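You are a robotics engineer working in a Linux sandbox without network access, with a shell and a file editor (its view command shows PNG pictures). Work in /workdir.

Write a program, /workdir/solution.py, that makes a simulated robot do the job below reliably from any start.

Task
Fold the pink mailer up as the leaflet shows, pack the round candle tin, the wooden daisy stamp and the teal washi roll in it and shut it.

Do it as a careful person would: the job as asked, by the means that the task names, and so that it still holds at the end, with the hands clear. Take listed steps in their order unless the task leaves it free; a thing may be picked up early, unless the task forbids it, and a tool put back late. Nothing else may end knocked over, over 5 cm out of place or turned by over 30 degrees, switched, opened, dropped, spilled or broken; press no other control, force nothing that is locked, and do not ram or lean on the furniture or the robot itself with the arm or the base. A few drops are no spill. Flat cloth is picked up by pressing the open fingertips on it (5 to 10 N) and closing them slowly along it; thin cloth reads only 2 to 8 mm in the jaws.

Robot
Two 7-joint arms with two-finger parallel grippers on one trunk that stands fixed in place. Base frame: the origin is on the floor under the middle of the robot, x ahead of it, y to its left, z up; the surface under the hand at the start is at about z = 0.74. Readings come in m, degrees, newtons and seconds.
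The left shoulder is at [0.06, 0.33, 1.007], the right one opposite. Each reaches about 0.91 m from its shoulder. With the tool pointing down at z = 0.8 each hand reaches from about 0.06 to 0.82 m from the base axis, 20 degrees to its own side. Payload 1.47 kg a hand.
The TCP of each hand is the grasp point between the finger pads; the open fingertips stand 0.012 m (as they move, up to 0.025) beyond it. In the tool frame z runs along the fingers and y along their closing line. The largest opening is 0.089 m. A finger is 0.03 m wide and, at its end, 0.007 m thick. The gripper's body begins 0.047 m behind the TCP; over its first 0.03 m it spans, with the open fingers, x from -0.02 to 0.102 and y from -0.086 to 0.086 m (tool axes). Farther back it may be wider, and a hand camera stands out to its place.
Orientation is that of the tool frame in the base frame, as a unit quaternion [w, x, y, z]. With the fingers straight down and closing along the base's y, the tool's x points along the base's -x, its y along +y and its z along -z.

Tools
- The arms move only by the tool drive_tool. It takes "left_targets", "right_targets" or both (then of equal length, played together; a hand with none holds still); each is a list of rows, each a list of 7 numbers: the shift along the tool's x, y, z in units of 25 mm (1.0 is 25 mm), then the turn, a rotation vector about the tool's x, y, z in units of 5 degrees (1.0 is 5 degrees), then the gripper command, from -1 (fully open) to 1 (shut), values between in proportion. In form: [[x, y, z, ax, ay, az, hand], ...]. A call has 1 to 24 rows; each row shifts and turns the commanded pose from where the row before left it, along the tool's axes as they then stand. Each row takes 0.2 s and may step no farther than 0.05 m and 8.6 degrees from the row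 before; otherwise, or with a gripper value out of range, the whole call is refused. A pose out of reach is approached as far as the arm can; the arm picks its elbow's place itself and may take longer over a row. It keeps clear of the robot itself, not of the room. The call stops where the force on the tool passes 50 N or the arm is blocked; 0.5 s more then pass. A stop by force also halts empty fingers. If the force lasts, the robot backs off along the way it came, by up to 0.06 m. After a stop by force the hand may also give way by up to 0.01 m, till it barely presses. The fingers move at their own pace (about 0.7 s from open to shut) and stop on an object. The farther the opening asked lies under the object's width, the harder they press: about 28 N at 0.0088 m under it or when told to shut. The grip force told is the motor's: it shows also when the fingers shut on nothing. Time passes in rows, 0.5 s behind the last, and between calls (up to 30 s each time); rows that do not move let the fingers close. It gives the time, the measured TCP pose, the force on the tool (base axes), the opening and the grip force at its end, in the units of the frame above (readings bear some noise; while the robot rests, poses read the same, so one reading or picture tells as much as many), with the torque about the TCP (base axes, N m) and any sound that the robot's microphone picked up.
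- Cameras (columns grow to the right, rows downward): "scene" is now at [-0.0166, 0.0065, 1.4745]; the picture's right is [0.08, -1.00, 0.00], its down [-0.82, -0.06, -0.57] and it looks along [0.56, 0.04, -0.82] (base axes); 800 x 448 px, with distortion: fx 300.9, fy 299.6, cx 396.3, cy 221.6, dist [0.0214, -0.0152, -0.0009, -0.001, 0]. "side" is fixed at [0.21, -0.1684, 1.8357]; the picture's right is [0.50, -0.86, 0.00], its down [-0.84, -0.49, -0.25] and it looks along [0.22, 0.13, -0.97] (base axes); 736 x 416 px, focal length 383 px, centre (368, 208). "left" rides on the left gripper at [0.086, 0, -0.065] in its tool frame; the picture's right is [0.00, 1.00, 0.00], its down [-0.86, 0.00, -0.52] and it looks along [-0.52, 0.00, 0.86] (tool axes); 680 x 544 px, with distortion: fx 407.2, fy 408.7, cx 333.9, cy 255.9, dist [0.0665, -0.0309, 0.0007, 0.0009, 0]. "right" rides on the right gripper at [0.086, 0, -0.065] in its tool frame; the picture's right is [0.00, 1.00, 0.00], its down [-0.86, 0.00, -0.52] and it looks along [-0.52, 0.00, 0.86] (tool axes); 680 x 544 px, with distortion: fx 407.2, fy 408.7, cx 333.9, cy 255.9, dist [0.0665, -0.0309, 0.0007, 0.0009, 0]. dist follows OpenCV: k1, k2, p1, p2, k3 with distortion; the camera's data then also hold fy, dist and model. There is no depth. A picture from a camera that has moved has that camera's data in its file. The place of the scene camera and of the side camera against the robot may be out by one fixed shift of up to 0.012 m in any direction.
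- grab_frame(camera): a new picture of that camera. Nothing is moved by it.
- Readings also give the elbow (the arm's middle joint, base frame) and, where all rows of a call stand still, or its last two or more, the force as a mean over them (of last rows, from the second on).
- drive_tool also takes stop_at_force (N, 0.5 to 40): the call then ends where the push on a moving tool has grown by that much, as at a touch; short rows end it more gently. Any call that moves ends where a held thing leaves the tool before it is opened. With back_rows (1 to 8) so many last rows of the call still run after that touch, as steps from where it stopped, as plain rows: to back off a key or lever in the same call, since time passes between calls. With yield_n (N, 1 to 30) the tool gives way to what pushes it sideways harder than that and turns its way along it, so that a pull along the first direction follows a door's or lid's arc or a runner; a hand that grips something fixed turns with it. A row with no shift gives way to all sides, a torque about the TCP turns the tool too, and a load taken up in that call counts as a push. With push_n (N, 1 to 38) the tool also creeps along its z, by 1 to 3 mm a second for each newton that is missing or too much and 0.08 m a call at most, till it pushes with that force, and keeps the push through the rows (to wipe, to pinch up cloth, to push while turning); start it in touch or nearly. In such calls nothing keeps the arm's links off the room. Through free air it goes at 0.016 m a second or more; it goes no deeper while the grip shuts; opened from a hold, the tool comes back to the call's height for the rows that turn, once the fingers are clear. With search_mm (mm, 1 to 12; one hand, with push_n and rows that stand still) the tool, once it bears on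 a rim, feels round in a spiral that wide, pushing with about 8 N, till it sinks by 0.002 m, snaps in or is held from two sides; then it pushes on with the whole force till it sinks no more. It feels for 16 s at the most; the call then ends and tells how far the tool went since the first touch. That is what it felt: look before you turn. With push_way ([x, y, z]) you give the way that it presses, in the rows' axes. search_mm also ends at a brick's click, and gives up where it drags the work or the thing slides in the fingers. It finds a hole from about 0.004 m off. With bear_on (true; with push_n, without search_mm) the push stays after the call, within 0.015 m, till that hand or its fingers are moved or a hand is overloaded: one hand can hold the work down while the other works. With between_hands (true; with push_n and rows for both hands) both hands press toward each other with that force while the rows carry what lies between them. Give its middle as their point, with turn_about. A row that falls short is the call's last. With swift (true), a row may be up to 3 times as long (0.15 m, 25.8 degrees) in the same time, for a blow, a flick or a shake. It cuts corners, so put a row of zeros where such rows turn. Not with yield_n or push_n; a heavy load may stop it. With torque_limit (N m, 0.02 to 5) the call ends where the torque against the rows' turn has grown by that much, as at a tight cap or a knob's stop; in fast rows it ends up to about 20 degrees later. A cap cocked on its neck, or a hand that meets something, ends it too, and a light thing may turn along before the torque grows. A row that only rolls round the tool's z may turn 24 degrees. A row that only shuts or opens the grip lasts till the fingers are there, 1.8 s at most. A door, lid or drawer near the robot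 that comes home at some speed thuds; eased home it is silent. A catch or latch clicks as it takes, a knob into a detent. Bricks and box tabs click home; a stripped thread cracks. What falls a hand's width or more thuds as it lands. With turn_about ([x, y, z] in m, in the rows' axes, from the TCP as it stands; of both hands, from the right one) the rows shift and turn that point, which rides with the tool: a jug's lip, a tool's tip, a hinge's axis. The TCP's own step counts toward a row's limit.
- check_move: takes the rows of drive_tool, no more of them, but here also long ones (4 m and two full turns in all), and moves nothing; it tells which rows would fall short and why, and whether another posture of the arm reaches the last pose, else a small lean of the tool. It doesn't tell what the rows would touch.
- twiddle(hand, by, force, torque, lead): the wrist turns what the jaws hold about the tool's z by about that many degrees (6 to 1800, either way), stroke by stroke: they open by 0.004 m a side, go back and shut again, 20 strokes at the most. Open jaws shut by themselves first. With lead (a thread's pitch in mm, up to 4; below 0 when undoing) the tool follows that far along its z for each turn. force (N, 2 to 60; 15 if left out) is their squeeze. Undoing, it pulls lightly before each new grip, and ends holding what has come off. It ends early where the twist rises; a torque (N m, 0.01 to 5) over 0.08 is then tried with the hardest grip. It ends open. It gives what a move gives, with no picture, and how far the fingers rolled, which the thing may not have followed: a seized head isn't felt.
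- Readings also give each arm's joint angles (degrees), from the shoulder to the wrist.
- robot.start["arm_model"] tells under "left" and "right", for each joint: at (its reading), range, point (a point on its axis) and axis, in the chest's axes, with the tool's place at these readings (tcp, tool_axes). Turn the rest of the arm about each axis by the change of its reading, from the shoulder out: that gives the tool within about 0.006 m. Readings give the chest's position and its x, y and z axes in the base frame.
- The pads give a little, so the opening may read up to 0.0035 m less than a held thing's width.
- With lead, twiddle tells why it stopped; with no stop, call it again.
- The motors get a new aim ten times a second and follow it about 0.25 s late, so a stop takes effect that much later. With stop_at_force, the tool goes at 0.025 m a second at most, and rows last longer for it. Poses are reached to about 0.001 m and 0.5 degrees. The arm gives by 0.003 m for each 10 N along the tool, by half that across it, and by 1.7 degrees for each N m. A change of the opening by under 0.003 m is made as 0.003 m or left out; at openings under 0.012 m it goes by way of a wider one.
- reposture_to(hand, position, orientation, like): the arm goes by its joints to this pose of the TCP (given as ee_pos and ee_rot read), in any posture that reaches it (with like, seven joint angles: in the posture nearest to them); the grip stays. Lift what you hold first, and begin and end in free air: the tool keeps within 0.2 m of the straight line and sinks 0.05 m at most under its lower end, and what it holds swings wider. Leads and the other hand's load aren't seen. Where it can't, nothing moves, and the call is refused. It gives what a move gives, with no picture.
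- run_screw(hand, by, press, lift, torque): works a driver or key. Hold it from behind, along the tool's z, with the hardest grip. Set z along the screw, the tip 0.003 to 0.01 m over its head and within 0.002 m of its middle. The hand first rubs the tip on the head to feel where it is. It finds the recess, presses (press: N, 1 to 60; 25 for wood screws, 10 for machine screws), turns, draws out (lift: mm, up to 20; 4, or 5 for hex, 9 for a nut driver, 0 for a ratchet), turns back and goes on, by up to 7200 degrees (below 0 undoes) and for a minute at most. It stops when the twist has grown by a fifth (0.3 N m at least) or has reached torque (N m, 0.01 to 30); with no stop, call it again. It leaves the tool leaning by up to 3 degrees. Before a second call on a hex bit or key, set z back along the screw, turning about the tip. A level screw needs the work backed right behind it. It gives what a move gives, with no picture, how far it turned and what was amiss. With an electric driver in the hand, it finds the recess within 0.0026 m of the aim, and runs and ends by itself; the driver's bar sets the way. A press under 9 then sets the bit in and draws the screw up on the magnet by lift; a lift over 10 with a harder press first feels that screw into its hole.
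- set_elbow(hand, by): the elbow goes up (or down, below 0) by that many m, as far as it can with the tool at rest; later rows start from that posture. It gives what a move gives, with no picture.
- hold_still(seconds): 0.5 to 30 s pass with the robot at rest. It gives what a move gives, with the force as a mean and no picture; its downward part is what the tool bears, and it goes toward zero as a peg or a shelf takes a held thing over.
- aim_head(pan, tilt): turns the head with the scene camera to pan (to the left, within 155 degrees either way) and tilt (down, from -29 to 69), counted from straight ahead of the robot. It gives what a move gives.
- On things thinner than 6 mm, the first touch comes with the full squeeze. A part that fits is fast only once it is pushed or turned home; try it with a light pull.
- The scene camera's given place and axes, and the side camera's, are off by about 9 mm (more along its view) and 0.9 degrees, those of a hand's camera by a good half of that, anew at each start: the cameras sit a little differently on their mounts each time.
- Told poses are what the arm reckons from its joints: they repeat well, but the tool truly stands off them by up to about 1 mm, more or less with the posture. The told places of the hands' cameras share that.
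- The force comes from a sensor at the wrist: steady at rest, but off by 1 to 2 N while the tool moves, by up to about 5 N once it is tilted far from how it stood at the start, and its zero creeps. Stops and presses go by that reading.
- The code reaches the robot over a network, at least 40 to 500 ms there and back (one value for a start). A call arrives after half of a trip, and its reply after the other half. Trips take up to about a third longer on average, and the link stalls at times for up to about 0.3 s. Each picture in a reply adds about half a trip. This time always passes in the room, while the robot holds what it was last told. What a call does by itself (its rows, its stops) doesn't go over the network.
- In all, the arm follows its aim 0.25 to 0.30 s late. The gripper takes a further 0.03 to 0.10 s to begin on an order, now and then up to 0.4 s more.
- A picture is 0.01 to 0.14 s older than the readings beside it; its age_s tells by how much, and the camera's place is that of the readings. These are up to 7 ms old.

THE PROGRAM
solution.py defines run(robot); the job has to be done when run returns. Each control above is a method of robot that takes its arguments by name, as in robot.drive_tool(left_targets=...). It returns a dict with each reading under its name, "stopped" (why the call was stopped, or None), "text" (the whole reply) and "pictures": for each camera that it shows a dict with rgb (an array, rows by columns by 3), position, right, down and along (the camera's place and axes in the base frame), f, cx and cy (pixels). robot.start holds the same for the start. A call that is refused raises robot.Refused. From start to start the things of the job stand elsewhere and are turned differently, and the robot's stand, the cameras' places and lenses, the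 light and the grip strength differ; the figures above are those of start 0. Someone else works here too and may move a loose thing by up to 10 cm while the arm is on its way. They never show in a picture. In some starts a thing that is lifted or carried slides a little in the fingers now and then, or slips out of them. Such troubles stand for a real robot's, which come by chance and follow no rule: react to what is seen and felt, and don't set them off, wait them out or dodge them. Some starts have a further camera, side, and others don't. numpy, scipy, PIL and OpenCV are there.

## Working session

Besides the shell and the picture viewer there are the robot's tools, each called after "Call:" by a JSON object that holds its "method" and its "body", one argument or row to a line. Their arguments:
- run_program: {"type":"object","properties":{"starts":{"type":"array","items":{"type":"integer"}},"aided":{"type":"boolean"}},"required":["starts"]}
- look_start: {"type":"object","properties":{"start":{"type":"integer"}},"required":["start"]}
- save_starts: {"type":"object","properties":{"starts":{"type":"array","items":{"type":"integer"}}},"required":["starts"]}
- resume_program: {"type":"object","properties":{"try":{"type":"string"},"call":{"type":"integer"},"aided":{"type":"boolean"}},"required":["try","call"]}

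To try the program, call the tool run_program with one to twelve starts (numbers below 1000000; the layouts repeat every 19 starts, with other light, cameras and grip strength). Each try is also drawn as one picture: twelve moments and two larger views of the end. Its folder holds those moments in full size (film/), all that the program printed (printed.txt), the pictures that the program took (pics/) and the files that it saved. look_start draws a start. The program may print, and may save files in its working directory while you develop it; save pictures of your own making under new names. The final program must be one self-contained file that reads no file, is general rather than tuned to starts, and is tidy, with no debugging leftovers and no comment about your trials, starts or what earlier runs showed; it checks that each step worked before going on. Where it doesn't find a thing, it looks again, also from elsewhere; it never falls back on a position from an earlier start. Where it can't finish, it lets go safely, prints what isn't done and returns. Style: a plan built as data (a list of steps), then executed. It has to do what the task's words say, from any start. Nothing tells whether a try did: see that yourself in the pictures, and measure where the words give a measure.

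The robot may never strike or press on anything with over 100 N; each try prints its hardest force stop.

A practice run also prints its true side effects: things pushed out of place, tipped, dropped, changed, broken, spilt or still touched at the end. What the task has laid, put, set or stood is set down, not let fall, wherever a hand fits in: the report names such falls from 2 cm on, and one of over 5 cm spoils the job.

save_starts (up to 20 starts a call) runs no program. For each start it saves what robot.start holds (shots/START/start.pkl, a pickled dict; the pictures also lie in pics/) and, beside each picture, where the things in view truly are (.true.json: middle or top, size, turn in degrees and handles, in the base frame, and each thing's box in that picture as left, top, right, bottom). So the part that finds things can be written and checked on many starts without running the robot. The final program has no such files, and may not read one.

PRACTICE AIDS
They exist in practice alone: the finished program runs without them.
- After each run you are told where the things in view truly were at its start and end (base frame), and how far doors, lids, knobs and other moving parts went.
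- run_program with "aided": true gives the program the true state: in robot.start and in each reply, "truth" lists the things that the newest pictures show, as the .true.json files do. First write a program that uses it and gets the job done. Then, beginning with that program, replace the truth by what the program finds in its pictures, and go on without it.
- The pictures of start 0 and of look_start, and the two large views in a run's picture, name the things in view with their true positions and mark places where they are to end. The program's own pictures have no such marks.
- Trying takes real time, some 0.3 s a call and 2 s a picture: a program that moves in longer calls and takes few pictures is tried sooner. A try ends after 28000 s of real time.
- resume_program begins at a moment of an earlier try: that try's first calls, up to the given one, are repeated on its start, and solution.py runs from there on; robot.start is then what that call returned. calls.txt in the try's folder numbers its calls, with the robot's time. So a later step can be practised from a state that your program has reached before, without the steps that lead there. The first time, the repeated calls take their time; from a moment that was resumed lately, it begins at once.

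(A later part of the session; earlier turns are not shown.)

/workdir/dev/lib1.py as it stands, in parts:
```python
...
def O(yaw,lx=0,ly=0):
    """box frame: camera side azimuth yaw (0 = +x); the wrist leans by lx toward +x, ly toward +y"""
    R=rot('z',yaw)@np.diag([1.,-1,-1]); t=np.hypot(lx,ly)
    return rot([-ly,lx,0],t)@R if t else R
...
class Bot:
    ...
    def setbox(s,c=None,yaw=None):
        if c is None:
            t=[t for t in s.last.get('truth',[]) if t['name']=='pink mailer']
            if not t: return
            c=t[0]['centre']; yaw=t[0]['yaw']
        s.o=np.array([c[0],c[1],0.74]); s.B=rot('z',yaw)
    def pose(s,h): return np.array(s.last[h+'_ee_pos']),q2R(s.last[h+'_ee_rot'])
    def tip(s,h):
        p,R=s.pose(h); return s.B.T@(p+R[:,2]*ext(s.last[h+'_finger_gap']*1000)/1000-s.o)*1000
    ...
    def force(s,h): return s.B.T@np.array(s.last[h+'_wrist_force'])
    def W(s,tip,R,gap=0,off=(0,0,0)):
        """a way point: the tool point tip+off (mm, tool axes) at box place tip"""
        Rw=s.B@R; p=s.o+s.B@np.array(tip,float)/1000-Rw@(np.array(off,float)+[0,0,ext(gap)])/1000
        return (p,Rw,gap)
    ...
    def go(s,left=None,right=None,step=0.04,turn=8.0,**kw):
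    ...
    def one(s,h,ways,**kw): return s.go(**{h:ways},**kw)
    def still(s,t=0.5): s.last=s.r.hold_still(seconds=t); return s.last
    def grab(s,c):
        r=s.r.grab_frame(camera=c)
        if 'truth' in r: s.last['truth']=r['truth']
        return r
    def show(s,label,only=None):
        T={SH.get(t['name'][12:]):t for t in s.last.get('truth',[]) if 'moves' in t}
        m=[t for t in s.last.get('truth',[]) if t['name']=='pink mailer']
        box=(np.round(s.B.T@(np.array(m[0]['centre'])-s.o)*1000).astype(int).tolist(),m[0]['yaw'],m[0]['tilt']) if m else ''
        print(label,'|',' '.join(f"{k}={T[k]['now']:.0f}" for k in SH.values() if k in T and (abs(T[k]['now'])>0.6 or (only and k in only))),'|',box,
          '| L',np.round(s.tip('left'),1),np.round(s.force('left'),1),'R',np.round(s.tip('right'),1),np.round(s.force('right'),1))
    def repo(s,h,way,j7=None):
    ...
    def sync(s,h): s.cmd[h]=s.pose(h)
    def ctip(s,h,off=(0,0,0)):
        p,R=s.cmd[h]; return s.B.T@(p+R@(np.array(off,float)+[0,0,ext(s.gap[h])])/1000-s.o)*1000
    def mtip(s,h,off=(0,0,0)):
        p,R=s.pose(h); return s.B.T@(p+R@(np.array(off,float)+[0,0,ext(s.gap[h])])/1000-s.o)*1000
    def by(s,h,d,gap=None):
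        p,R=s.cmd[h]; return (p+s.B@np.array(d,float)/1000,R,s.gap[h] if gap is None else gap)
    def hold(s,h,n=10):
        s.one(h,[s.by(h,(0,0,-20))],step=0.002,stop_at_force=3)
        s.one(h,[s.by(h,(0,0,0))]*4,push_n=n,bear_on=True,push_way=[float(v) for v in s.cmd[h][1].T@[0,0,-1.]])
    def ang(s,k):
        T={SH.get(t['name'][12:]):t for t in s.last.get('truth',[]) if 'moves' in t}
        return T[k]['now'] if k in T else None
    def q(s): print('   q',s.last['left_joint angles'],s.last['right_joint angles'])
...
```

```bash
cd /workdir; cat dev/lib1.py > solution.py; cat >> solution.py <<'E'
r1=lambda v:np.round(v,1)
def run(robot):
    b=Bot(robot); W=b.W
    RL=O(180,-25,0)
    b.repo('left',W((-100,0,250),O(180)))
    b.repo('right',W((150,0,250),O(90)))
    RR=O(90); off=(15,0,0); X=50
    b.go(left=[W((-60,25,60),RL)],right=[W((X,-119,60),RR,0,off)])
    b.go(left=[W((-60,25,15),RL)],right=[W((X,-119,5),RR,0,off)])
    b.hold('left',25); b.show('hold'); b.grab('right')
    b.go(right=[W((X,-119,0.5),RR,0,off)])
    b.go(right=[b.by('right',(0,10,0))],step=0.0005,stop_at_force=3); t=b.mtip('right',off); print('edge',r1(b.ctip('right',off)),r1(t),b.force('right'))
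    L=57.5; hy=t[1]+L
    def P(a,pre,dz):
        c,s=np.cos(np.radians(a)),np.sin(np.radians(a))
        return W((X,hy-L*c+pre-1.5*s,t[2]+L*s-dz),RR,0,off)
    b.go(right=[P(0,4,0)],step=0.002); b.show('pre')
    for a in (3,6,10,15,20,25,30,40,50,60,70,80,90):
        b.go(right=[P(a,np.interp(a,[0,20,50],[4,4,0]),np.interp(a,[0,50,80],[0,0,10]))],step=0.003); b.show(f'a{a}',['F'])
        if a==30: b.grab('right')
    b.grab('right')
    b.go(right=[W((X,-100,45),RR,0,off)],step=0.004); b.show('back',['F'])
    b.still(5); b.show('back',['F'])
    for y,z in ((-45,45),(-35,40),(-25,32),(-18,25)):
        b.go(right=[W((X,-100,25),RR,0,off),W((X,-62,45),RR,0,off),W((X,y,z),RR,0,off)],step=0.005); b.show('over',['F'])
        b.go(right=[W((X,-60,48),RR,0,off),W((X,-100,40),RR,0,off)],step=0.005); b.show('back',['F'])
    b.still(20); b.show('back',['F']); b.grab('right'); b.q()
E
```

```text
(no output)
```

Call:
{"method": "run_program", "body": {
  "starts": [10],
  "aided": true
}}

```text
start 10: the program ran to its end; ended at 105 s after 37 calls; force stops 0; side effects: wj mailer is still touched; picture: runs/009_start10/film.png
truly, at the start (base frame, m): pink mailer middle [0.484, -0.014, 0.741], turned -90.0 degrees; round candle tin middle [0.559, -0.463, 0.751], turned 125.0 degrees; pink mailer inside top [0.488, -0.014, 0.743], turned -90.0 degrees; wooden daisy stamp middle [0.558, 0.318, 0.749], turned 98.0 degrees; washi roll middle [0.74, -0.199, 0.748], turned 161.0 degrees; pink mailer left outer wall middle [0.483, 0.114, 0.741], turned to -0.0 degrees (shut 90.0, open 0.0); pink mailer left wall top middle [0.483, 0.146, 0.741], turned to 0.0 degrees (shut 90.0, open 0.0); pink mailer left front ear middle [0.399, 0.106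, 0.741], turned to -0.0 degrees (shut 90.0, open 0.0); pink mailer left inner wall middle [0.483, 0.178, 0.741], turned to 0.0 degrees (shut 90.0, open 0.0); pink mailer right inner wall middle [0.485, -0.205, 0.741], turned to 0.0 degrees (shut 90.0, open 0.0); washi roll middle [0.47, 0.26, 0.748], turned 0.0 degrees; pink mailer left back ear middle [0.567, 0.106, 0.741], turned to 0.0 degrees (shut 90.0, open 0.0); pink mailer right wall top middle [0.484, -0.174, 0.741], turned to 0.0 degrees (shut 90.0, open 0.0); pink mailer right front ear middle [0.4, -0.134, 0.741], turned to -0.0 degrees (shut 90.0, open 0.0); pink mailer front wall middle [0.399, -0.014, 0.741], turned to 0.0 degrees (shut 90.0, open 0.0); pink mailer right outer wall middle [0.484, -0.141, 0.741], turned to -0.0 degrees (shut 90.0, open 0.0)
truly, at the end (base frame, m): pink mailer middle [0.489, -0.016, 0.741], turned -89.0 degrees; round candle tin middle [0.559, -0.463, 0.751], turned 125.0 degrees; pink mailer inside top [0.493, -0.016, 0.743], turned -89.0 degrees; wooden daisy stamp middle [0.558, 0.318, 0.749], turned 98.0 degrees; washi roll middle [0.74, -0.199, 0.748], turned 161.0 degrees; pink mailer left outer wall middle [0.487, 0.112, 0.742], turned to 0.0 degrees (shut 90.0, open 0.0); pink mailer left back ear middle [0.571, 0.106, 0.742], turned to 0.0 degrees (shut 90.0, open 0.0); pink mailer front wall middle [0.404, -0.017, 0.742], turned to 1.2 degrees (shut 90.0, open 0.0); pink mailer back wall middle [0.575, -0.014, 0.741], turned to 0.0 degrees (shut 90.0, open 0.0); pink mailer left wall top middle [0.486, 0.144, 0.742], turned to -0.0 degrees (shut 90.0, open 0.0); pink mailer right front ear middle [0.407, -0.137, 0.742], turned to 0.0 degrees (shut 90.0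, open 0.0); pink mailer left front ear middle [0.403, 0.103, 0.742], turned to 0.0 degrees (shut 90.0, open 0.0); pink mailer left inner wall middle [0.486, 0.176, 0.742], turned to -0.0 degrees (shut 90.0, open 0.0); pink mailer left lid wing middle [0.658, 0.096, 0.742], turned to 0.0 degrees (shut 90.0, open 0.0); pink mailer right outer wall middle [0.492, -0.143, 0.742], turned to -0.0 degrees (shut 90.0, open 0.0); pink mailer lid middle [0.659, -0.012, 0.742], turned to -0.0 degrees (shut 90.0, open 0.0)
truly, parts that move: pink mailer left outer wall turns from 90 (shut) to 0 (open) degrees: -0 at the start, -0 to -0 on the way, 0 at the end; pink mailer left wall top turns from 90 (shut) to 0 (open) degrees: 0 at the start, 0 to 0 on the way, -0 at the end; pink mailer left front ear turns from 90 (shut) to 0 (open) degrees: -0 at the start, -0 to -0 on the way, 0 at the end; pink mailer left inner wall turns from 90 (shut) to 0 (open) degrees: 0 at the start, 0 to 0 on the way, -0 at the end; pink mailer right inner wall turns from 90 (shut) to 0 (open) degrees: 0 at the start, 0 to 0 on the way, 0 at the end; pink mailer left back ear turns from 90 (shut) to 0 (open) degrees: 0 at the start, 0 to 0 on the way, 0 at the end; pink mailer right wall top turns from 90 (shut) to 0 (open) degrees: 0 at the start, 0 to 0 on the way, -0 at the end; pink mailer right front ear turns from 90 (shut) to 0 (open) degrees: -0 at the start, -0 to -0 on the way, 0 at the end
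0) | L [-58.3  28.    8.4] [-1.9 -5.4 24.7] R [  49.4 -122.7   15. ] [-0.  -0.1 -0.2]
a20 | F=1 | ([1, 5, 1], -89.0, 0) | L [-58.3  28.    8.4] [-1.8 -5.5 25.1] R [  49.7 -121.2   19.6] [ 0.2 -0.2 -0.4]
a25 | F=1 | ([1, 5, 1], -89.0, 0) | L [-58.3  28.1   8.4] [-1.9 -5.3 24.8] R [  50.1 -119.7   24.3] [-0.1 -0.2 -0.2]
a30 | F=1 | ([1, 5, 1], -89.0, 0) | L [-58.3  28.1   8.4] [-1.9 -5.3 25. ] R [  50.2 -118.6   28.4] [-0.5 -0.1 -0.1]
a40 | F=1 | ([1, 5, 1], -89.0, 0) | L [-58.3  28.1   8.4] [-1.8 -5.2 24.7] R [  50.4 -114.3   37. ] [-0.2 -0.2 -0.2]
a50 | F=1 | ([1, 5, 1], -89.0, 0) | L [-58.3  28.1   8.4] [-1.7 -5.2 24.8] R [  50.1 -108.2   44.3] [-0.4 -0.2 -0.3]
a60 | F=1 | ([1, 5, 1], -89.0, 0) | L [-58.3  28.2   8.4] [-2.  -5.4 24.9] R [  50.5 -100.1   46.6] [-0.1 -0.3 -0.2]
a70 | F=1 | ([1, 5, 1], -89.0, 0) | L [-58.3  28.3   8.4] [-1.7 -5.2 24.9] R [ 49.8 -91.   47.4] [-0.1 -0.3  0. ]
a80 | F=1 | ([1, 5, 1], -89.0, 0) | L [-58.2  28.2   8.4] [-1.5 -4.7 23.7] R [ 50.  -81.5  46. ] [-0.2 -0.3  0. ]
a90 | F=1 | ([1, 5, 1], -89.0, 0) | L [-58.2  28.3   8.4] [-1.8 -4.9 24.2] R [ 49.4 -71.1  47.3] [-0.1 -0.6  0.1]
back | F=1 | ([1, 5, 1], -89.0, 0) | L [-58.2  28.3   8.4] [-1.9 -4.9 24.3] R [  50.4 -115.2   45.2] [ 0.1 -0.3 -0.1]
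back | F=1 | ([1, 5, 1], -89.0, 0) | L [-58.2  28.4   8.4] [-1.7 -4.7 24.3] R [  50.4 -114.9   45.2] [ 0.1 -0.1 -0.1]
over | F=1 | ([1, 5, 1], -89.0, 0) | L [-58.2  28.4   8.4] [-1.3 -4.5 24.3] R [ 49.8 -59.8  44.6] [ 0.1 -0.2  0.1]
back | F=1 | ([1, 5, 1], -89.0, 0) | L [-58.1  28.5   8.4] [-1.5 -4.7 24.5] R [  49.5 -114.8   40. ] [-0.  -0.1  0.1]
over | F=1 | ([1, 5, 1], -89.0, 0) | L [-58.1  28.5   8.4] [-1.5 -4.5 24.5] R [ 50.  -49.8  39.8] [-0.1 -0.1  0. ]
back | F=1 | ([1, 5, 1], -89.0, 0) | L [-58.1  28.7   8.4] [-1.3 -4.3 24.3] R [  50.1 -114.7   39.5] [ 0.   0.  -0.1]
over | F=1 | ([1, 5, 1], -89.0, 0) | L [-58.1  28.8   8.4] [-1.3 -4.3 24.3] R [ 49.5 -39.9  31.3] [-0.2 -0.3  0. ]
back | F=1 | ([1, 5, 1], -89.0, 0) | L [-58.   28.9   8.4] [-1.1 -4.  24.1] R [  49.9 -114.9   39.9] [-0.3  0.   0. ]
over | F=1 | ([1, 5, 1], -89.0, 0) | L [-58.   28.9   8.4] [-1.4 -3.3 23.4] R [ 49.5 -32.8  23.9] [-0.1 -0.2 -0.1]
back | F=1 | ([2, 5, 1], -89.0, 0) | L [-58.   29.    8.3] [-1.7 -4.3 25.6] R [  50.3 -115.3   39.1] [0. 0. 0.]
back | F=1 | ([2, 5, 1], -89.0, 0) | L [-57.8  29.3   8.4] [-1.4 -3.8 25. ] R [  50.4 -114.9   39.1] [-0.  -0.1 -0.2]
   q [26.7, 25.5, 0.0, 121.9, 49.7, 29.6, 73.3] [34.1, 5.3, 6.4, 141.5, -0.6, 33.2, 40.6]
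```

```bash
cd /workdir; cat $(ls -d runs/* | tail -1)/printed.txt | sed 's/| L.* R \[/ R [/' | cut -c1-200 
```

```text
repo left [ 30.   2.  -0. 106.   0.  71. 120.] [38.4, 2.1, -8.6, 106.7, 0.2, 71.1, 119.7] None
repo right [ 26.  -4.  -4. 114.  -0.  70.  22.] [29.9, -4.5, -8.3, 113.9, -0.7, 70.4, 22.1] None
hold |  | ([0, 1, 1], -90.0, 0)  R [  50.1 -135.     4.7] [-0.  -0.3  0. ]
edge [  50.  -112.7    0.5] [  49.9 -112.7    0.1] [-0.2 -0.4 -0.2]
pre |  | ([1, 4, 1], -89.0, 0)  R [  50.6 -126.1   -0.4] [ 0.8 -3.9  1.2]
a3 | F=2 | ([1, 4, 1], -89.0, 0)  R [  51.  -125.4    1.6] [ 0.9 -2.6 -1. ]
a6 | F=1 | ([1, 5, 1], -89.0, 0)  R [  50.  -123.5    6.2] [ 0.2 -0.4 -0.5]
a10 | F=1 | ([1, 5, 1], -89.0, 0)  R [  50.6 -123.4    9.8] [-0.  -0.1  0. ]
a15 | F=1 | ([1, 5, 1], -89.0, 0)  R [  49.4 -122.7   15. ] [-0.  -0.1 -0.2]
a20 | F=1 | ([1, 5, 1], -89.0, 0)  R [  49.7 -121.2   19.6] [ 0.2 -0.2 -0.4]
a25 | F=1 | ([1, 5, 1], -89.0, 0)  R [  50.1 -119.7   24.3] [-0.1 -0.2 -0.2]
a30 | F=1 | ([1, 5, 1], -89.0, 0)  R [  50.2 -118.6   28.4] [-0.5 -0.1 -0.1]
a40 | F=1 | ([1, 5, 1], -89.0, 0)  R [  50.4 -114.3   37. ] [-0.2 -0.2 -0.2]
a50 | F=1 | ([1, 5, 1], -89.0, 0)  R [  50.1 -108.2   44.3] [-0.4 -0.2 -0.3]
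a60 | F=1 | ([1, 5, 1], -89.0, 0)  R [  50.5 -100.1   46.6] [-0.1 -0.3 -0.2]
a70 | F=1 | ([1, 5, 1], -89.0, 0)  R [ 49.8 -91.   47.4] [-0.1 -0.3  0. ]
a80 | F=1 | ([1, 5, 1], -89.0, 0)  R [ 50.  -81.5  46. ] [-0.2 -0.3  0. ]
a90 | F=1 | ([1, 5, 1], -89.0, 0)  R [ 49.4 -71.1  47.3] [-0.1 -0.6  0.1]
back | F=1 | ([1, 5, 1], -89.0, 0)  R [  50.4 -115.2   45.2] [ 0.1 -0.3 -0.1]
back | F=1 | ([1, 5, 1], -89.0, 0)  R [  50.4 -114.9   45.2] [ 0.1 -0.1 -0.1]
over | F=1 | ([1, 5, 1], -89.0, 0)  R [ 49.8 -59.8  44.6] [ 0.1 -0.2  0.1]
back | F=1 | ([1, 5, 1], -89.0, 0)  R [  49.5 -114.8   40. ] [-0.  -0.1  0.1]
over | F=1 | ([1, 5, 1], -89.0, 0)  R [ 50.  -49.8  39.8] [-0.1 -0.1  0. ]
back | F=1 | ([1, 5, 1], -89.0, 0)  R [  50.1 -114.7   39.5] [ 0.   0.  -0.1]
over | F=1 | ([1, 5, 1], -89.0, 0)  R [ 49.5 -39.9  31.3] [-0.2 -0.3  0. ]
back | F=1 | ([1, 5, 1], -89.0, 0)  R [  49.9 -114.9   39.9] [-0.3  0.   0. ]
over | F=1 | ([1, 5, 1], -89.0, 0)  R [ 49.5 -32.8  23.9] [-0.1 -0.2 -0.1]
back | F=1 | ([2, 5, 1], -89.0, 0)  R [  50.3 -115.3   39.1] [0. 0. 0.]
back | F=1 | ([2, 5, 1], -89.0, 0)  R [  50.4 -114.9   39.1] [-0.  -0.1 -0.2]
   q [26.7, 25.5, 0.0, 121.9, 49.7, 29.6, 73.3] [34.1, 5.3, 6.4, 141.5, -0.6, 33.2, 40.6]
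```

```bash
cd /workdir; cat dev/lib1.py > solution.py; cat >> solution.py <<'E'
r1=lambda v:np.round(v,1)
def run(robot):
    b=Bot(robot); W=b.W
    RL=O(180,-25,0)
    b.repo('left',W((-100,0,250),O(180)))
    b.repo('right',W((150,0,250),O(90)))
    RR=O(90); off=(15,0,0); X=35
    b.go(left=[W((-45,0,60),RL,80)],right=[W((X,-119,60),RR,0,off)])
    b.go(left=[W((-45,0,15),RL,80)],right=[W((X,-119,5),RR,0,off)])
    b.hold('left',28); b.show('hold'); b.grab('right')
    b.go(right=[W((X,-119,0.5),RR,0,off)])
    b.go(right=[W((X,-113,0.5),RR,0,off)],step=0.001)
    b.go(right=[b.by('right',(0,0,0))]*6,push_n=10,push_way=[1,0,0]); b.show('pre'); t=b.mtip('right',off)
    L=57.5; hy=t[1]+L; a0=0
    for a in (3,6,10,15,20,25,30,40):
        d=(0,L*(np.cos(np.radians(a0))-np.cos(np.radians(a))),L*(np.sin(np.radians(a))-np.sin(np.radians(a0)))); a0=a
        b.go(right=[b.by('right',d)],step=0.001,push_n=10 if a<22 else 6,push_way=[1,0,0]); b.show(f'a{a}',['F'])
        if a>5 and b.ang('F')<2: return
    b.grab('right')
    def P(a,pre,dz):
        c,s=np.cos(np.radians(a)),np.sin(np.radians(a))
        return W((X,hy-L*c+pre-1.5*s,t[2]+L*s-dz),RR,0,off)
    for a in (50,60,70,80,90):
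        b.go(right=[P(a,0,np.interp(a,[0,50,80],[0,0,10]))],step=0.003); b.show(f'a{a}',['F'])
    b.grab('right')
    for y in (-64,-70,-76,-82,-88,-100):
        b.go(right=[W((X,y,45 if y>-85 else 35),RR,0,off)],step=0.004); b.show('back',['F'])
    b.still(5); b.show('back',['F'])
    for y,z in ((-45,45),(-35,40),(-25,32)):
        b.go(right=[W((X,-100,25),RR,0,off),W((X,-62,45),RR,0,off),W((X,y,z),RR,0,off)],step=0.005); b.show('over',['F'])
        b.go(right=[W((X,-60,48),RR,0,off),W((X,-100,40),RR,0,off)],step=0.005); b.show('back',['F'])
    b.still(20); b.show('back',['F']); b.grab('right'); b.q()
E
```

```text
(no output)
```

Call:
{"method": "run_program", "body": {
  "starts": [10],
  "aided": true
}}

```text
start 10: the program ran to its end; ended at 26 s after 12 calls; force stops 0; side effects: wj mailer is still touched; picture: runs/010_start10/film.png
truly, at the start (base frame, m): pink mailer middle [0.484, -0.014, 0.741], turned -90.0 degrees; round candle tin middle [0.559, -0.463, 0.751], turned 125.0 degrees; pink mailer inside top [0.488, -0.014, 0.743], turned -90.0 degrees; wooden daisy stamp middle [0.558, 0.318, 0.749], turned 98.0 degrees; washi roll middle [0.74, -0.199, 0.748], turned 161.0 degrees; pink mailer left outer wall middle [0.483, 0.114, 0.741], turned to -0.0 degrees (shut 90.0, open 0.0); pink mailer left wall top middle [0.483, 0.146, 0.741], turned to 0.0 degrees (shut 90.0, open 0.0); pink mailer left front ear middle [0.399, 0.106, 0.741], turned to -0.0 degrees (shut 90.0, open 0.0); pink mailer left inner wall middle [0.483, 0.178, 0.741], turned to 0.0 degrees (shut 90.0, open 0.0); pink mailer right inner wall middle [0.485, -0.205, 0.741], turned to 0.0 degrees (shut 90.0, open 0.0); washi roll middle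 [0.47, 0.26, 0.748], turned 0.0 degrees; pink mailer left back ear middle [0.567, 0.106, 0.741], turned to 0.0 degrees (shut 90.0, open 0.0); pink mailer right wall top middle [0.484, -0.174, 0.741], turned to 0.0 degrees (shut 90.0, open 0.0); pink mailer right front ear middle [0.4, -0.134, 0.741], turned to -0.0 degrees (shut 90.0, open 0.0); pink mailer front wall middle [0.399, -0.014, 0.741], turned to 0.0 degrees (shut 90.0, open 0.0); pink mailer right outer wall middle [0.484, -0.141, 0.741], turned to -0.0 degrees (shut 90.0, open 0.0)
truly, at the end (base frame, m): pink mailer middle [0.494, -0.013, 0.741], turned -87.0 degrees; round candle tin middle [0.559, -0.463, 0.751], turned 125.0 degrees; pink mailer inside top [0.498, -0.013, 0.743], turned -87.0 degrees; wooden daisy stamp middle [0.558, 0.318, 0.749], turned 98.0 degrees; washi roll middle [0.74, -0.199, 0.748], turned 161.0 degrees; pink mailer front wall middle [0.408, -0.017, 0.742], turned to 0.1 degrees (shut 90.0, open 0.0); pink mailer left outer wall middle [0.487, 0.114, 0.742], turned to 0.0 degrees (shut 90.0, open 0.0); pink mailer back wall middle [0.579, -0.008, 0.742], turned to 0.0 degrees (shut 90.0, open 0.0); pink mailer right front ear middle [0.416, -0.137, 0.742], turned to 0.0 degrees (shut 90.0, open 0.0); pink mailer left front ear middle [0.403, 0.102, 0.742], turned to 0.1 degrees (shut 90.0, open 0.0); pink mailer left wall top middle [0.485, 0.147, 0.742], turned to -0.0 degrees (shut 90.0, open 0.0); pink mailer left back ear middle [0.571, 0.111, 0.742], turned to 0.0 degrees (shut 90.0, open 0.0); pink mailer left inner wall middle [0.484, 0.178, 0.742], turned to -0.0 degrees (shut 90.0, open 0.0); pink mailer right outer wall middle [0.5, -0.14, 0.742], turned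 to 0.2 degrees (shut 90.0, open 0.0); pink mailer lid middle [0.663, -0.004, 0.742], turned to -0.0 degrees (shut 90.0, open 0.0); pink mailer right wall top middle [0.502, -0.173, 0.742], turned to 0.0 degrees (shut 90.0, open 0.0)
truly, parts that move: pink mailer left outer wall turns from 90 (shut) to 0 (open) degrees: -0 at the start, -0 to -0 on the way, 0 at the end; pink mailer left wall top turns from 90 (shut) to 0 (open) degrees: 0 at the start, 0 to 0 on the way, -0 at the end; pink mailer left front ear turns from 90 (shut) to 0 (open) degrees: -0 at the start, -0 to 0.1 on the way, 0.1 at the end; pink mailer left inner wall turns from 90 (shut) to 0 (open) degrees: 0 at the start, 0 to 0 on the way, -0 at the end; pink mailer right inner wall turns from 90 (shut) to 0 (open) degrees: 0 at the start, 0 to 0 on the way, 0 at the end; pink mailer left back ear turns from 90 (shut) to 0 (open) degrees: 0 at the start, 0 to 0 on the way, 0 at the end; pink mailer right wall top turns from 90 (shut) to 0 (open) degrees: 0 at the start, 0 to 0 on the way, 0 at the end; pink mailer right front ear turns from 90 (shut) to 0 (open) degrees: -0 at the start, -0 to -0 on the way, 0 at the end
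repo left [ 30.   2.  -0. 106.   0.  71. 120.] [38.4, 2.1, -8.6, 106.7, 0.2, 71.1, 119.7] None
repo right [ 26.  -4.  -4. 114.  -0.  70.  22.] [29.9, -4.5, -8.3, 113.9, -0.7, 70.4, 22.1] None
hold |  | ([0, 0, 1], -90.0, 0) | L [-44.    2.    8.2] [-2.7 -5.6 28.1] R [  34.9 -135.2    4.5] [ 0.   0.  -0.1]
pre |  | ([-1, 5, 1], -89.0, 0) | L [-43.6   4.    7.4] [-1.5 -3.4 26. ] R [  35.3 -125.1   -0.3] [ 1.4 -7.4  2.6]
a3 | F=0 | ([-1, 8, 1], -88.0, 0) | L [-42.9   4.7   6.8] [-1.6 -2.5 25.8] R [  35.8 -121.2    1.4] [ 0.7 -5.9 -0.2]
a6 | F=0 | ([-1, 10, 1], -87.0, 0) | L [-42.6   5.    6.1] [-0.4 -3.1 27.3] R [  34.4 -111.9    6.1] [-0.1  0.  -0.4]
```

```bash
cd /workdir; cat $(ls -d runs/* | tail -1)/printed.txt | cut -c1-200 | head -22
```

```text
repo left [ 30.   2.  -0. 106.   0.  71. 120.] [38.4, 2.1, -8.6, 106.7, 0.2, 71.1, 119.7] None
repo right [ 26.  -4.  -4. 114.  -0.  70.  22.] [29.9, -4.5, -8.3, 113.9, -0.7, 70.4, 22.1] None
hold |  | ([0, 0, 1], -90.0, 0) | L [-44.    2.    8.2] [-2.7 -5.6 28.1] R [  34.9 -135.2    4.5] [ 0.   0.  -0.1]
pre |  | ([-1, 5, 1], -89.0, 0) | L [-43.6   4.    7.4] [-1.5 -3.4 26. ] R [  35.3 -125.1   -0.3] [ 1.4 -7.4  2.6]
a3 | F=0 | ([-1, 8, 1], -88.0, 0) | L [-42.9   4.7   6.8] [-1.6 -2.5 25.8] R [  35.8 -121.2    1.4] [ 0.7 -5.9 -0.2]
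a6 | F=0 | ([-1, 10, 1], -87.0, 0) | L [-42.6   5.    6.1] [-0.4 -3.1 27.3] R [  34.4 -111.9    6.1] [-0.1  0.  -0.4]
```

```bash
cd /workdir; cat dev/lib1.py > solution.py; cat >> solution.py <<'E'
r1=lambda v:np.round(v,1)
def run(robot):
    b=Bot(robot); W=b.W
    b.repo('left',W((-100,0,250),O(180)))
    b.repo('right',W((150,0,250),O(90)))
    RR=O(90); off=(15,0,0)
    def det(l):
        h='left'; e=np.degrees(b.B.T@Rot.from_matrix(b.pose(h)[1]@b.cmd[h][1].T).as_rotvec())
        m=[t for t in b.last['truth'] if t['name']=='pink mailer'][0]
        print(l,'box',np.round(b.B.T@(np.array(m['centre'])-b.o)*1000)[:2],m['yaw'],'L',r1(b.tip(h)),'F',r1(b.force(h)),'T',np.round(b.B.T@b.last['left_wrist_torque'],2),'rot',r1(e),'gap',b.last['left_finger_gap'],'R',r1(b.mtip('right',off)),r1(b.force('right')))
    for name,RL,g,p,X in (('vert closed',O(180),0,(-60,40),-60),('lean open',O(180,-25,0),80,(-45,0),35),('vert open x',O(90),80,(-40,40),-40)):
        b.setbox(); b.sync('left'); b.sync('right')
        b.go(left=[W((*p,60),RL,g)],right=[W((X,-119,60),RR if X>0 else O(90,15,0),0,off)])
        RR=O(90) if X>0 else O(0,15,0)
        if X<0: RR=O(90)
        b.go(left=[W((*p,15),RL,g)],right=[W((X,-119,5),RR,0,off)]); det(name)
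        b.hold('left',20); det('hold')
        b.go(right=[W((X,-119,0.8),RR,0,off)])
        b.go(right=[W((X,-114,0.8),RR,0,off)],step=0.001)
        for k in range(6):
            b.go(right=[b.by('right',(0,2,0))],step=0.001); det(k)
        b.grab('right')
        b.go(right=[b.by('right',(0,-20,20))]); det('off')
        b.sync('left'); b.go(left=[b.by('left',(0,0,30))]); det('up')
E
```

```text
(no output)
```

Call:
{"method": "run_program", "body": {
  "starts": [10],
  "aided": true
}}

```text
start 10: the program ran to its end; ended at 71 s after 47 calls; force stops 0; side effects: none; picture: runs/011_start10/film.png
truly, at the start (base frame, m): pink mailer middle [0.484, -0.014, 0.741], turned -90.0 degrees; round candle tin middle [0.559, -0.463, 0.751], turned 125.0 degrees; pink mailer inside top [0.488, -0.014, 0.743], turned -90.0 degrees; wooden daisy stamp middle [0.558, 0.318, 0.749], turned 98.0 degrees; washi roll middle [0.74, -0.199, 0.748], turned 161.0 degrees; pink mailer left outer wall middle [0.483, 0.114, 0.741], turned to -0.0 degrees (shut 90.0, open 0.0); pink mailer left wall top middle [0.483, 0.146, 0.741], turned to 0.0 degrees (shut 90.0, open 0.0); pink mailer left front ear middle [0.399, 0.106, 0.741], turned to -0.0 degrees (shut 90.0, open 0.0); pink mailer left inner wall middle [0.483, 0.178, 0.741], turned to 0.0 degrees (shut 90.0, open 0.0); pink mailer right inner wall middle [0.485, -0.205, 0.741], turned to 0.0 degrees (shut 90.0, open 0.0); washi roll middle [0.47, 0.26, 0.748], turned 0.0 degrees; pink mailer left back ear middle [0.567, 0.106, 0.741], turned to 0.0 degrees (shut 90.0, open 0.0); pink mailer right wall top middle [0.484, -0.174, 0.741], turned to 0.0 degrees (shut 90.0, open 0.0);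 pink mailer right front ear middle [0.4, -0.134, 0.741], turned to -0.0 degrees (shut 90.0, open 0.0); pink mailer front wall middle [0.399, -0.014, 0.741], turned to 0.0 degrees (shut 90.0, open 0.0); pink mailer right outer wall middle [0.484, -0.141, 0.741], turned to -0.0 degrees (shut 90.0, open 0.0)
truly, at the end (base frame, m): pink mailer middle [0.504, -0.016, 0.742], turned -88.0 degrees; round candle tin middle [0.559, -0.463, 0.751], turned 125.0 degrees; pink mailer inside top [0.508, -0.016, 0.743], turned -88.0 degrees; wooden daisy stamp middle [0.558, 0.318, 0.749], turned 98.0 degrees; washi roll middle [0.74, -0.199, 0.748], turned 161.0 degrees; pink mailer back wall middle [0.589, -0.014, 0.742], turned to 0.0 degrees (shut 90.0, open 0.0); pink mailer front wall middle [0.419, -0.019, 0.742], turned to 1.0 degrees (shut 90.0, open 0.0); pink mailer left outer wall middle [0.5, 0.111, 0.742], turned to 0.0 degrees (shut 90.0, open 0.0); pink mailer left back ear middle [0.584, 0.106, 0.742], turned to 0.0 degrees (shut 90.0, open 0.0); pink mailer left front ear middle [0.416, 0.101, 0.742], turned to 0.0 degrees (shut 90.0, open 0.0); pink mailer left wall top middle [0.499, 0.144, 0.742], turned to -0.0 degrees (shut 90.0, open 0.0); pink mailer lid middle [0.673, -0.011, 0.742], turned to -0.0 degrees (shut 90.0, open 0.0); pink mailer left lid wing middle [0.671, 0.097, 0.742], turned to 0.0 degrees (shut 90.0, open 0.0); pink mailer left inner wall middle [0.498, 0.175, 0.742], turned to -0.0 degrees (shut 90.0, open 0.0); pink mailer right back ear middle [0.591, -0.134, 0.742], turned to 0.0 degrees (shut 90.0, open 0.0); pink mailer right outer wall middle [0.507, -0.144, 0.742], turned to 0.1 degrees (shut 90.0, open 0.0)
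truly, parts that move: pink mailer left outer wall turns from 90 (shut) to 0 (open) degrees: -0 at the start, -0 to -0 on the way, 0 at the end; pink mailer left wall top turns from 90 (shut) to 0 (open) degrees: 0 at the start, 0 to 0 on the way, -0 at the end; pink mailer left front ear turns from 90 (shut) to 0 (open) degrees: -0 at the start, -0 to -0 on the way, 0 at the end; pink mailer left inner wall turns from 90 (shut) to 0 (open) degrees: 0 at the start, 0 to 0 on the way, -0 at the end; pink mailer right inner wall turns from 90 (shut) to 0 (open) degrees: 0 at the start, 0 to 0 on the way, 0 at the end; pink mailer left back ear turns from 90 (shut) to 0 (open) degrees: 0 at the start, 0 to 0 on the way, 0 at the end; pink mailer right wall top turns from 90 (shut) to 0 (open) degrees: 0 at the start, 0 to 0 on the way, 0 at the end; pink mailer right front ear turns from 90 (shut) to 0 (open) degrees: -0 at the start, -0 to -0 on the way, 0 at the end
1 ] rot [-0.  -0.2  0.4] gap 0.0827 R [  35.7 -110.2    0.6] [ 1.1 -5.6  1.3]
4 box [0. 7.] -88.0 L [-43.1   3.5   7.8] F [-0.2 -1.3 18.5] T [-0.43  0.24  0.1 ] rot [ 0.2 -0.3  0.4] gap 0.0827 R [  35.7 -107.8    0. ] [ 1.1 -6.   2.1]
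5 box [-1.  8.] -88.0 L [-43.    3.7   7.6] F [ 0.1 -0.5 18.1] T [-0.35  0.24  0.14] rot [ 0.4 -0.3  0.4] gap 0.0827 R [  35.7 -106.2    0.5] [ 0.7 -5.8  0.3]
off box [-1.  8.] -88.0 L [-42.9   4.    7.5] F [-1.  -1.6 20.3] T [-0.42  0.28  0.1 ] rot [ 0.2 -0.2  0.2] gap 0.0827 R [  35.4 -123.4   21.3] [-0.2  0.  -0.2]
STOP stopped in row 1 (left hand): the held thing left the tool; the commanded pose is now the measured one
up box [-1.  8.] -88.0 L [-43.8  -0.4  25. ] F [ 1.   0.9 -0.7] T [-0.12  0.08 -0.06] rot [0. 0. 0.] gap 0.0808 R [  35.3 -123.2   21. ] [-0.1 -0.1 -0.1]
vert open x box [0. 0.] -88.0 L [-40.1  40.   15.5] F [-0.  -0.2  0.1] T [ 0.03 -0.    0.  ] rot [-0.1  0.   0.1] gap 0.08 R [ -39.9 -119.1    5. ] [-0.4 -0.4 -0.4]
hold box [1. 1.] -88.0 L [-38.1  41.4   2.2] F [-2.5 -6.6 18.2] T [-0.2   0.28  0.04] rot [0.1 0.3 0.2] gap 0.0823 R [ -39.6 -119.5    5.1] [-0.  -0.3 -0.1]
0 box [1. 2.] -88.0 L [-37.7  42.7   2.1] F [-2.2 -5.1 19.9] T [-0.17  0.3   0.2 ] rot [0.4 0.5 0.2] gap 0.0827 R [ -39.6 -113.4    0.4] [-0.5 -2.6  0. ]
1 box [1. 3.] -88.0 L [-37.7  43.9   1.7] F [-1.9 -3.5 18.8] T [-0.13  0.22  0.12] rot [ 0.5  0.3 -0.1] gap 0.0823 R [ -39.6 -112.2    0.3] [-0.1 -4.5  0.2]
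2 box [1. 4.] -88.0 L [-37.6  44.7   1.9] F [-1.9 -1.5 18.6] T [-0.12  0.22 -0.1 ] rot [ 0.5  0.2 -0.1] gap 0.0827 R [ -39.7 -111.1    0.1] [ 1.6 -6.4  0.8]
3 box [1. 4.] -88.0 L [-37.7  44.7   1.9] F [-1.7 -1.  18.5] T [-0.13  0.23 -0.08] rot [ 0.6  0.1 -0.1] gap 0.0827 R [ -39.7 -111.     0.1] [ 0.9 -8.1  1.7]
4 box [1. 6.] -88.0 L [-37.6  45.9   1.7] F [-1.7  0.4 18.5] T [-0.13  0.17 -0.04] rot [ 0.7 -0.  -0.1] gap 0.0827 R [ -39.8 -109.1    0. ] [ 0.3 -8.5  0. ]
5 box [1. 7.] -88.0 L [-37.8  46.5   1.3] F [-1.6  1.4 18.6] T [-0.14  0.16 -0.12] rot [ 0.7 -0.  -0.2] gap 0.0827 R [ -39.9 -108.4    0.1] [  1.2 -10.6   3.2]
off box [1. 7.] -88.0 L [-37.8  46.6   1.3] F [-1.9  1.4 19.4] T [-0.16  0.15 -0.11] rot [ 0.7 -0.  -0.2] gap 0.0832 R [ -39.4 -122.6   20.6] [-0.1 -0.1 -0.1]
STOP stopped in row 1 (left hand): the held thing left the tool; the commanded pose is now the measured one
up box [1. 7.] -88.0 L [-40.5  40.2  15. ] F [-0.4 -0.5 -0.8] T [ 0.07 -0.05  0.01] rot [0. 0. 0.] gap 0.0804 R [ -39.6 -122.3   20.3] [-0.2  0.   0.1]
```

```bash
cd /workdir; cat $(ls -d runs/* | tail -1)/printed.txt | cut -c1-220 | head -22
```

```text
repo left [ 30.   2.  -0. 106.   0.  71. 120.] [38.4, 2.1, -8.6, 106.7, 0.2, 71.1, 119.7] None
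repo right [ 26.  -4.  -4. 114.  -0.  70.  22.] [28.3, -4.3, -6.6, 114.0, -0.7, 70.3, 22.0] None
vert closed box [0. 0.] -90.0 L [-59.3  39.4  15.2] F [-0.1 -0.1 -0.2] T [ 0.01 -0.02  0.  ] rot [-0.2  0.  -0. ] gap 0.0 R [ -60.8 -118.1    5.7] [-0.3 -0.7  0.2]
hold box [1. 1.] -90.0 L [-58.1  40.9   2.5] F [-5.  -7.4 21.1] T [-0.18  0.16 -0.01] rot [ 0.1  0.1 -0. ] gap 0.0 R [ -60.5 -119.3    5.9] [ 0.1 -0.3 -0.1]
0 box [1. 2.] -90.0 L [-57.4  42.1   2.2] F [-3.7 -4.7 19.5] T [-0.13  0.12 -0.04] rot [ 0.2 -0.1 -0. ] gap 0.0 R [ -60.4 -113.4    1.5] [ 0.1 -2.9  0. ]
1 box [1. 3.] -90.0 L [-57.1  43.    2.4] F [-2.8 -3.2 18.5] T [-0.11  0.13 -0.03] rot [ 0.4 -0.2 -0. ] gap 0.0 R [ -60.9 -112.6    1.1] [-0.1 -4.2  0.1]
2 box [2. 4.] -90.0 L [-56.8  43.6   2.6] F [-1.9 -2.3 19.3] T [-0.07  0.12 -0.04] rot [ 0.6 -0.2 -0.1] gap 0.0 R [ -61.  -111.5    1. ] [ 0.2 -5.4  0. ]
3 box [2. 5.] -90.0 L [-56.7  44.5   2.2] F [-1.4 -1.  18.4] T [-0.01  0.12 -0.05] rot [ 0.6 -0.3 -0.1] gap 0.0 R [ -61.4 -110.4    0.5] [ 0.2 -7.5  0.5]
4 box [2. 6.] -90.0 L [-56.8  45.4   2.3] F [-1.5 -0.8 20. ] T [-0.02  0.16 -0.04] rot [ 0.8 -0.3 -0. ] gap 0.0 R [ -61.2 -109.6    0.9] [ 0.5 -7.9  0.5]
5 box [2. 6.] -90.0 L [-56.8  45.5   2.3] F [-1.5 -0.8 19.9] T [-0.01  0.17 -0.05] rot [ 0.8 -0.3 -0. ] gap 0.0 R [ -61.2 -109.6    0.9] [ 0.5 -7.8  0.4]
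off box [2. 6.] -90.0 L [-56.8  45.5   2.3] F [-1.8 -0.9 20.4] T [-0.02  0.14 -0.06] rot [ 0.8 -0.3 -0. ] gap 0.0 R [ -60.3 -124.2   21.7] [-0.  -0.1  0. ]
up box [2. 5.] -90.0 L [-59.3  39.6  18.3] F [0. 0. 0.] T [ 0.    0.01 -0.01] rot [-0.9  0.4  0. ] gap 0.0 R [ -60.4 -123.7   21.2] [-0.1 -0.1  0.1]
lean open box [0. 0.] -90.0 L [-44.1   0.4  15.3] F [ 0.6  0.9 -1.2] T [-0.11  0.   -0.06] rot [-0.1 -0.2  0.2] gap 0.08 R [  34.8 -120.     4.6] [-0.3 -0.2 -0.1]
hold box [0. 1.] -90.0 L [-44.1   1.6   8.5] F [-4.  -5.  21.3] T [-0.55  0.32 -0.07] rot [-0.5  0.  -0. ] gap 0.0827 R [  35.1 -120.4    5.1] [-0.3 -0.1 -0.1]
0 box [0. 1.] -90.0 L [-43.9   2.    8.5] F [-3.4 -4.2 20.9] T [-0.58  0.31 -0.02] rot [-0.5 -0.2  0.1] gap 0.0823 R [  34.9 -114.3    1. ] [ 0.1 -2.8  0.2]
1 box [0. 2.] -89.0 L [-43.7   1.9   8.3] F [-1.1 -2.5 19.4] T [-0.59  0.24  0.03] rot [-0.3 -0.2  0.3] gap 0.0823 R [  35.4 -113.1    0.6] [ 0.3 -4.1  0.1]
2 box [0. 3.] -89.0 L [-43.6   2.2   8.2] F [-0.6 -2.  18.4] T [-0.54  0.22  0.08] rot [-0.1 -0.2  0.3] gap 0.0823 R [  35.5 -111.5    0.4] [ 1.3 -5.5  1.5]
3 box [0. 5.] -89.0 L [-43.3   2.8   7.9] F [-1.1 -2.6 19.7] T [-0.52  0.23  0.1 ] rot [-0.  -0.2  0.4] gap 0.0827 R [  35.7 -110.2    0.6] [ 1.1 -5.6  1.3]
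4 box [0. 7.] -88.0 L [-43.1   3.5   7.8] F [-0.2 -1.3 18.5] T [-0.43  0.24  0.1 ] rot [ 0.2 -0.3  0.4] gap 0.0827 R [  35.7 -107.8    0. ] [ 1.1 -6.   2.1]
5 box [-1.  8.] -88.0 L [-43.    3.7   7.6] F [ 0.1 -0.5 18.1] T [-0.35  0.24  0.14] rot [ 0.4 -0.3  0.4] gap 0.0827 R [  35.7 -106.2    0.5] [ 0.7 -5.8  0.3]
off box [-1.  8.] -88.0 L [-42.9   4.    7.5] F [-1.  -1.6 20.3] T [-0.42  0.28  0.1 ] rot [ 0.2 -0.2  0.2] gap 0.0827 R [  35.4 -123.4   21.3] [-0.2  0.  -0.2]
STOP stopped in row 1 (left hand): the held thing left the tool; the commanded pose is now the measured one
```

```bash
cd /workdir; python3 - <<'E'
s=open('dev/lib1.py').read()
a=s.index("    def hold(s,h,n=10):"); e=s.index("    def ang(s,k):")
s=s[:a]+'''    def hold(s,h,n=10,lat=(0,0)):
        s.sync(h); f0=s.force(h)
        s.one(h,[s.by(h,(0,0,-20))],step=0.002,stop_at_force=3)
        way=[float(v) for v in s.cmd[h][1].T@[0,0,-1.]]
        p=s.pose(h)[0]; u=s.B.T@(np.array([0.06,0.33 if h=='left' else -0.33,p[2]])-p); u/=np.linalg.norm(u)
        d=u*n*0.22+np.r_[lat,0]*0.4+[0,0,-n*0.3]
        s.one(h,[s.by(h,d)]+[s.by(h,d)]*3,step=0.003,push_n=n,push_way=way)
        f=s.force(h)-f0; d=np.r_[(f[:2]+lat)*0.55,0]; print('   hold',np.round(f,1))
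        s.one(h,[s.by(h,d)]*4,push_n=n,bear_on=True,push_way=way)
'''+s[e:]
open('dev/lib1.py','w').write(s)
E
cat dev/lib1.py > solution.py; cat >> solution.py <<'E'
r1=lambda v:np.round(v,1)
def run(robot):
    b=Bot(robot); W=b.W
    RL=O(180,-25,0)
    b.repo('left',W((-100,0,250),O(180)))
    b.repo('right',W((150,0,250),O(90)))
    RR=O(90,15,0); off=(15,6,0); X=25
    RR=O(90); off=(15,0,0)
    b.go(left=[W((-5,35,60),O(180,-30,15))],right=[W((X,-119,60),RR,0,off)])
    b.go(left=[W((-5,35,18),O(180,-30,15))],right=[W((X,-119,5),RR,0,off)])
    b.hold('left',30,(0,-4)); b.show('hold'); b.grab('right')
    b.go(right=[W((X,-119,0.5),RR,0,off)])
    b.go(right=[W((X,-113,0.5),RR,0,off)],step=0.001)
    b.go(right=[b.by('right',(0,0,0))]*6,push_n=10,push_way=[1,0,0]); b.show('pre'); t=b.mtip('right',off)
    L=57.5; hy=t[1]+L; a0=0
    for a in (3,6,10,15,20,25,30,40):
        d=(0,L*(np.cos(np.radians(a0))-np.cos(np.radians(a))),L*(np.sin(np.radians(a))-np.sin(np.radians(a0)))); a0=a
        b.go(right=[b.by('right',d)],step=0.001,push_n=10 if a<22 else 6,push_way=[1,0,0]); b.show(f'a{a}',['F'])
        if a>5 and b.ang('F')<2: return
    b.grab('right')
    def P(a,pre,dz):
        c,s=np.cos(np.radians(a)),np.sin(np.radians(a))
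        return W((X,hy-L*c+pre-1.5*s,t[2]+L*s-dz),RR,0,off)
    for a in (50,60,70,80,90):
        b.go(right=[P(a,0,np.interp(a,[0,50,80],[0,0,10]))],step=0.003); b.show(f'a{a}',['F'])
    b.grab('right')
    for y in (-64,-70,-76,-82,-88,-100):
        b.go(right=[W((X,y,45 if y>-85 else 35),RR,0,off)],step=0.004); b.show('back',['F'])
    b.still(5); b.show('back',['F'])
    for y,z in ((-45,45),(-35,40),(-25,32)):
        b.go(right=[W((X,-100,25),RR,0,off),W((X,-62,45),RR,0,off),W((X,y,z),RR,0,off)],step=0.005); b.show('over',['F'])
        b.go(right=[W((X,-60,48),RR,0,off),W((X,-100,40),RR,0,off)],step=0.005); b.show('back',['F'])
    b.still(20); b.show('back',['F']); b.grab('right'); b.q()
E
```

```text
(no output)
```

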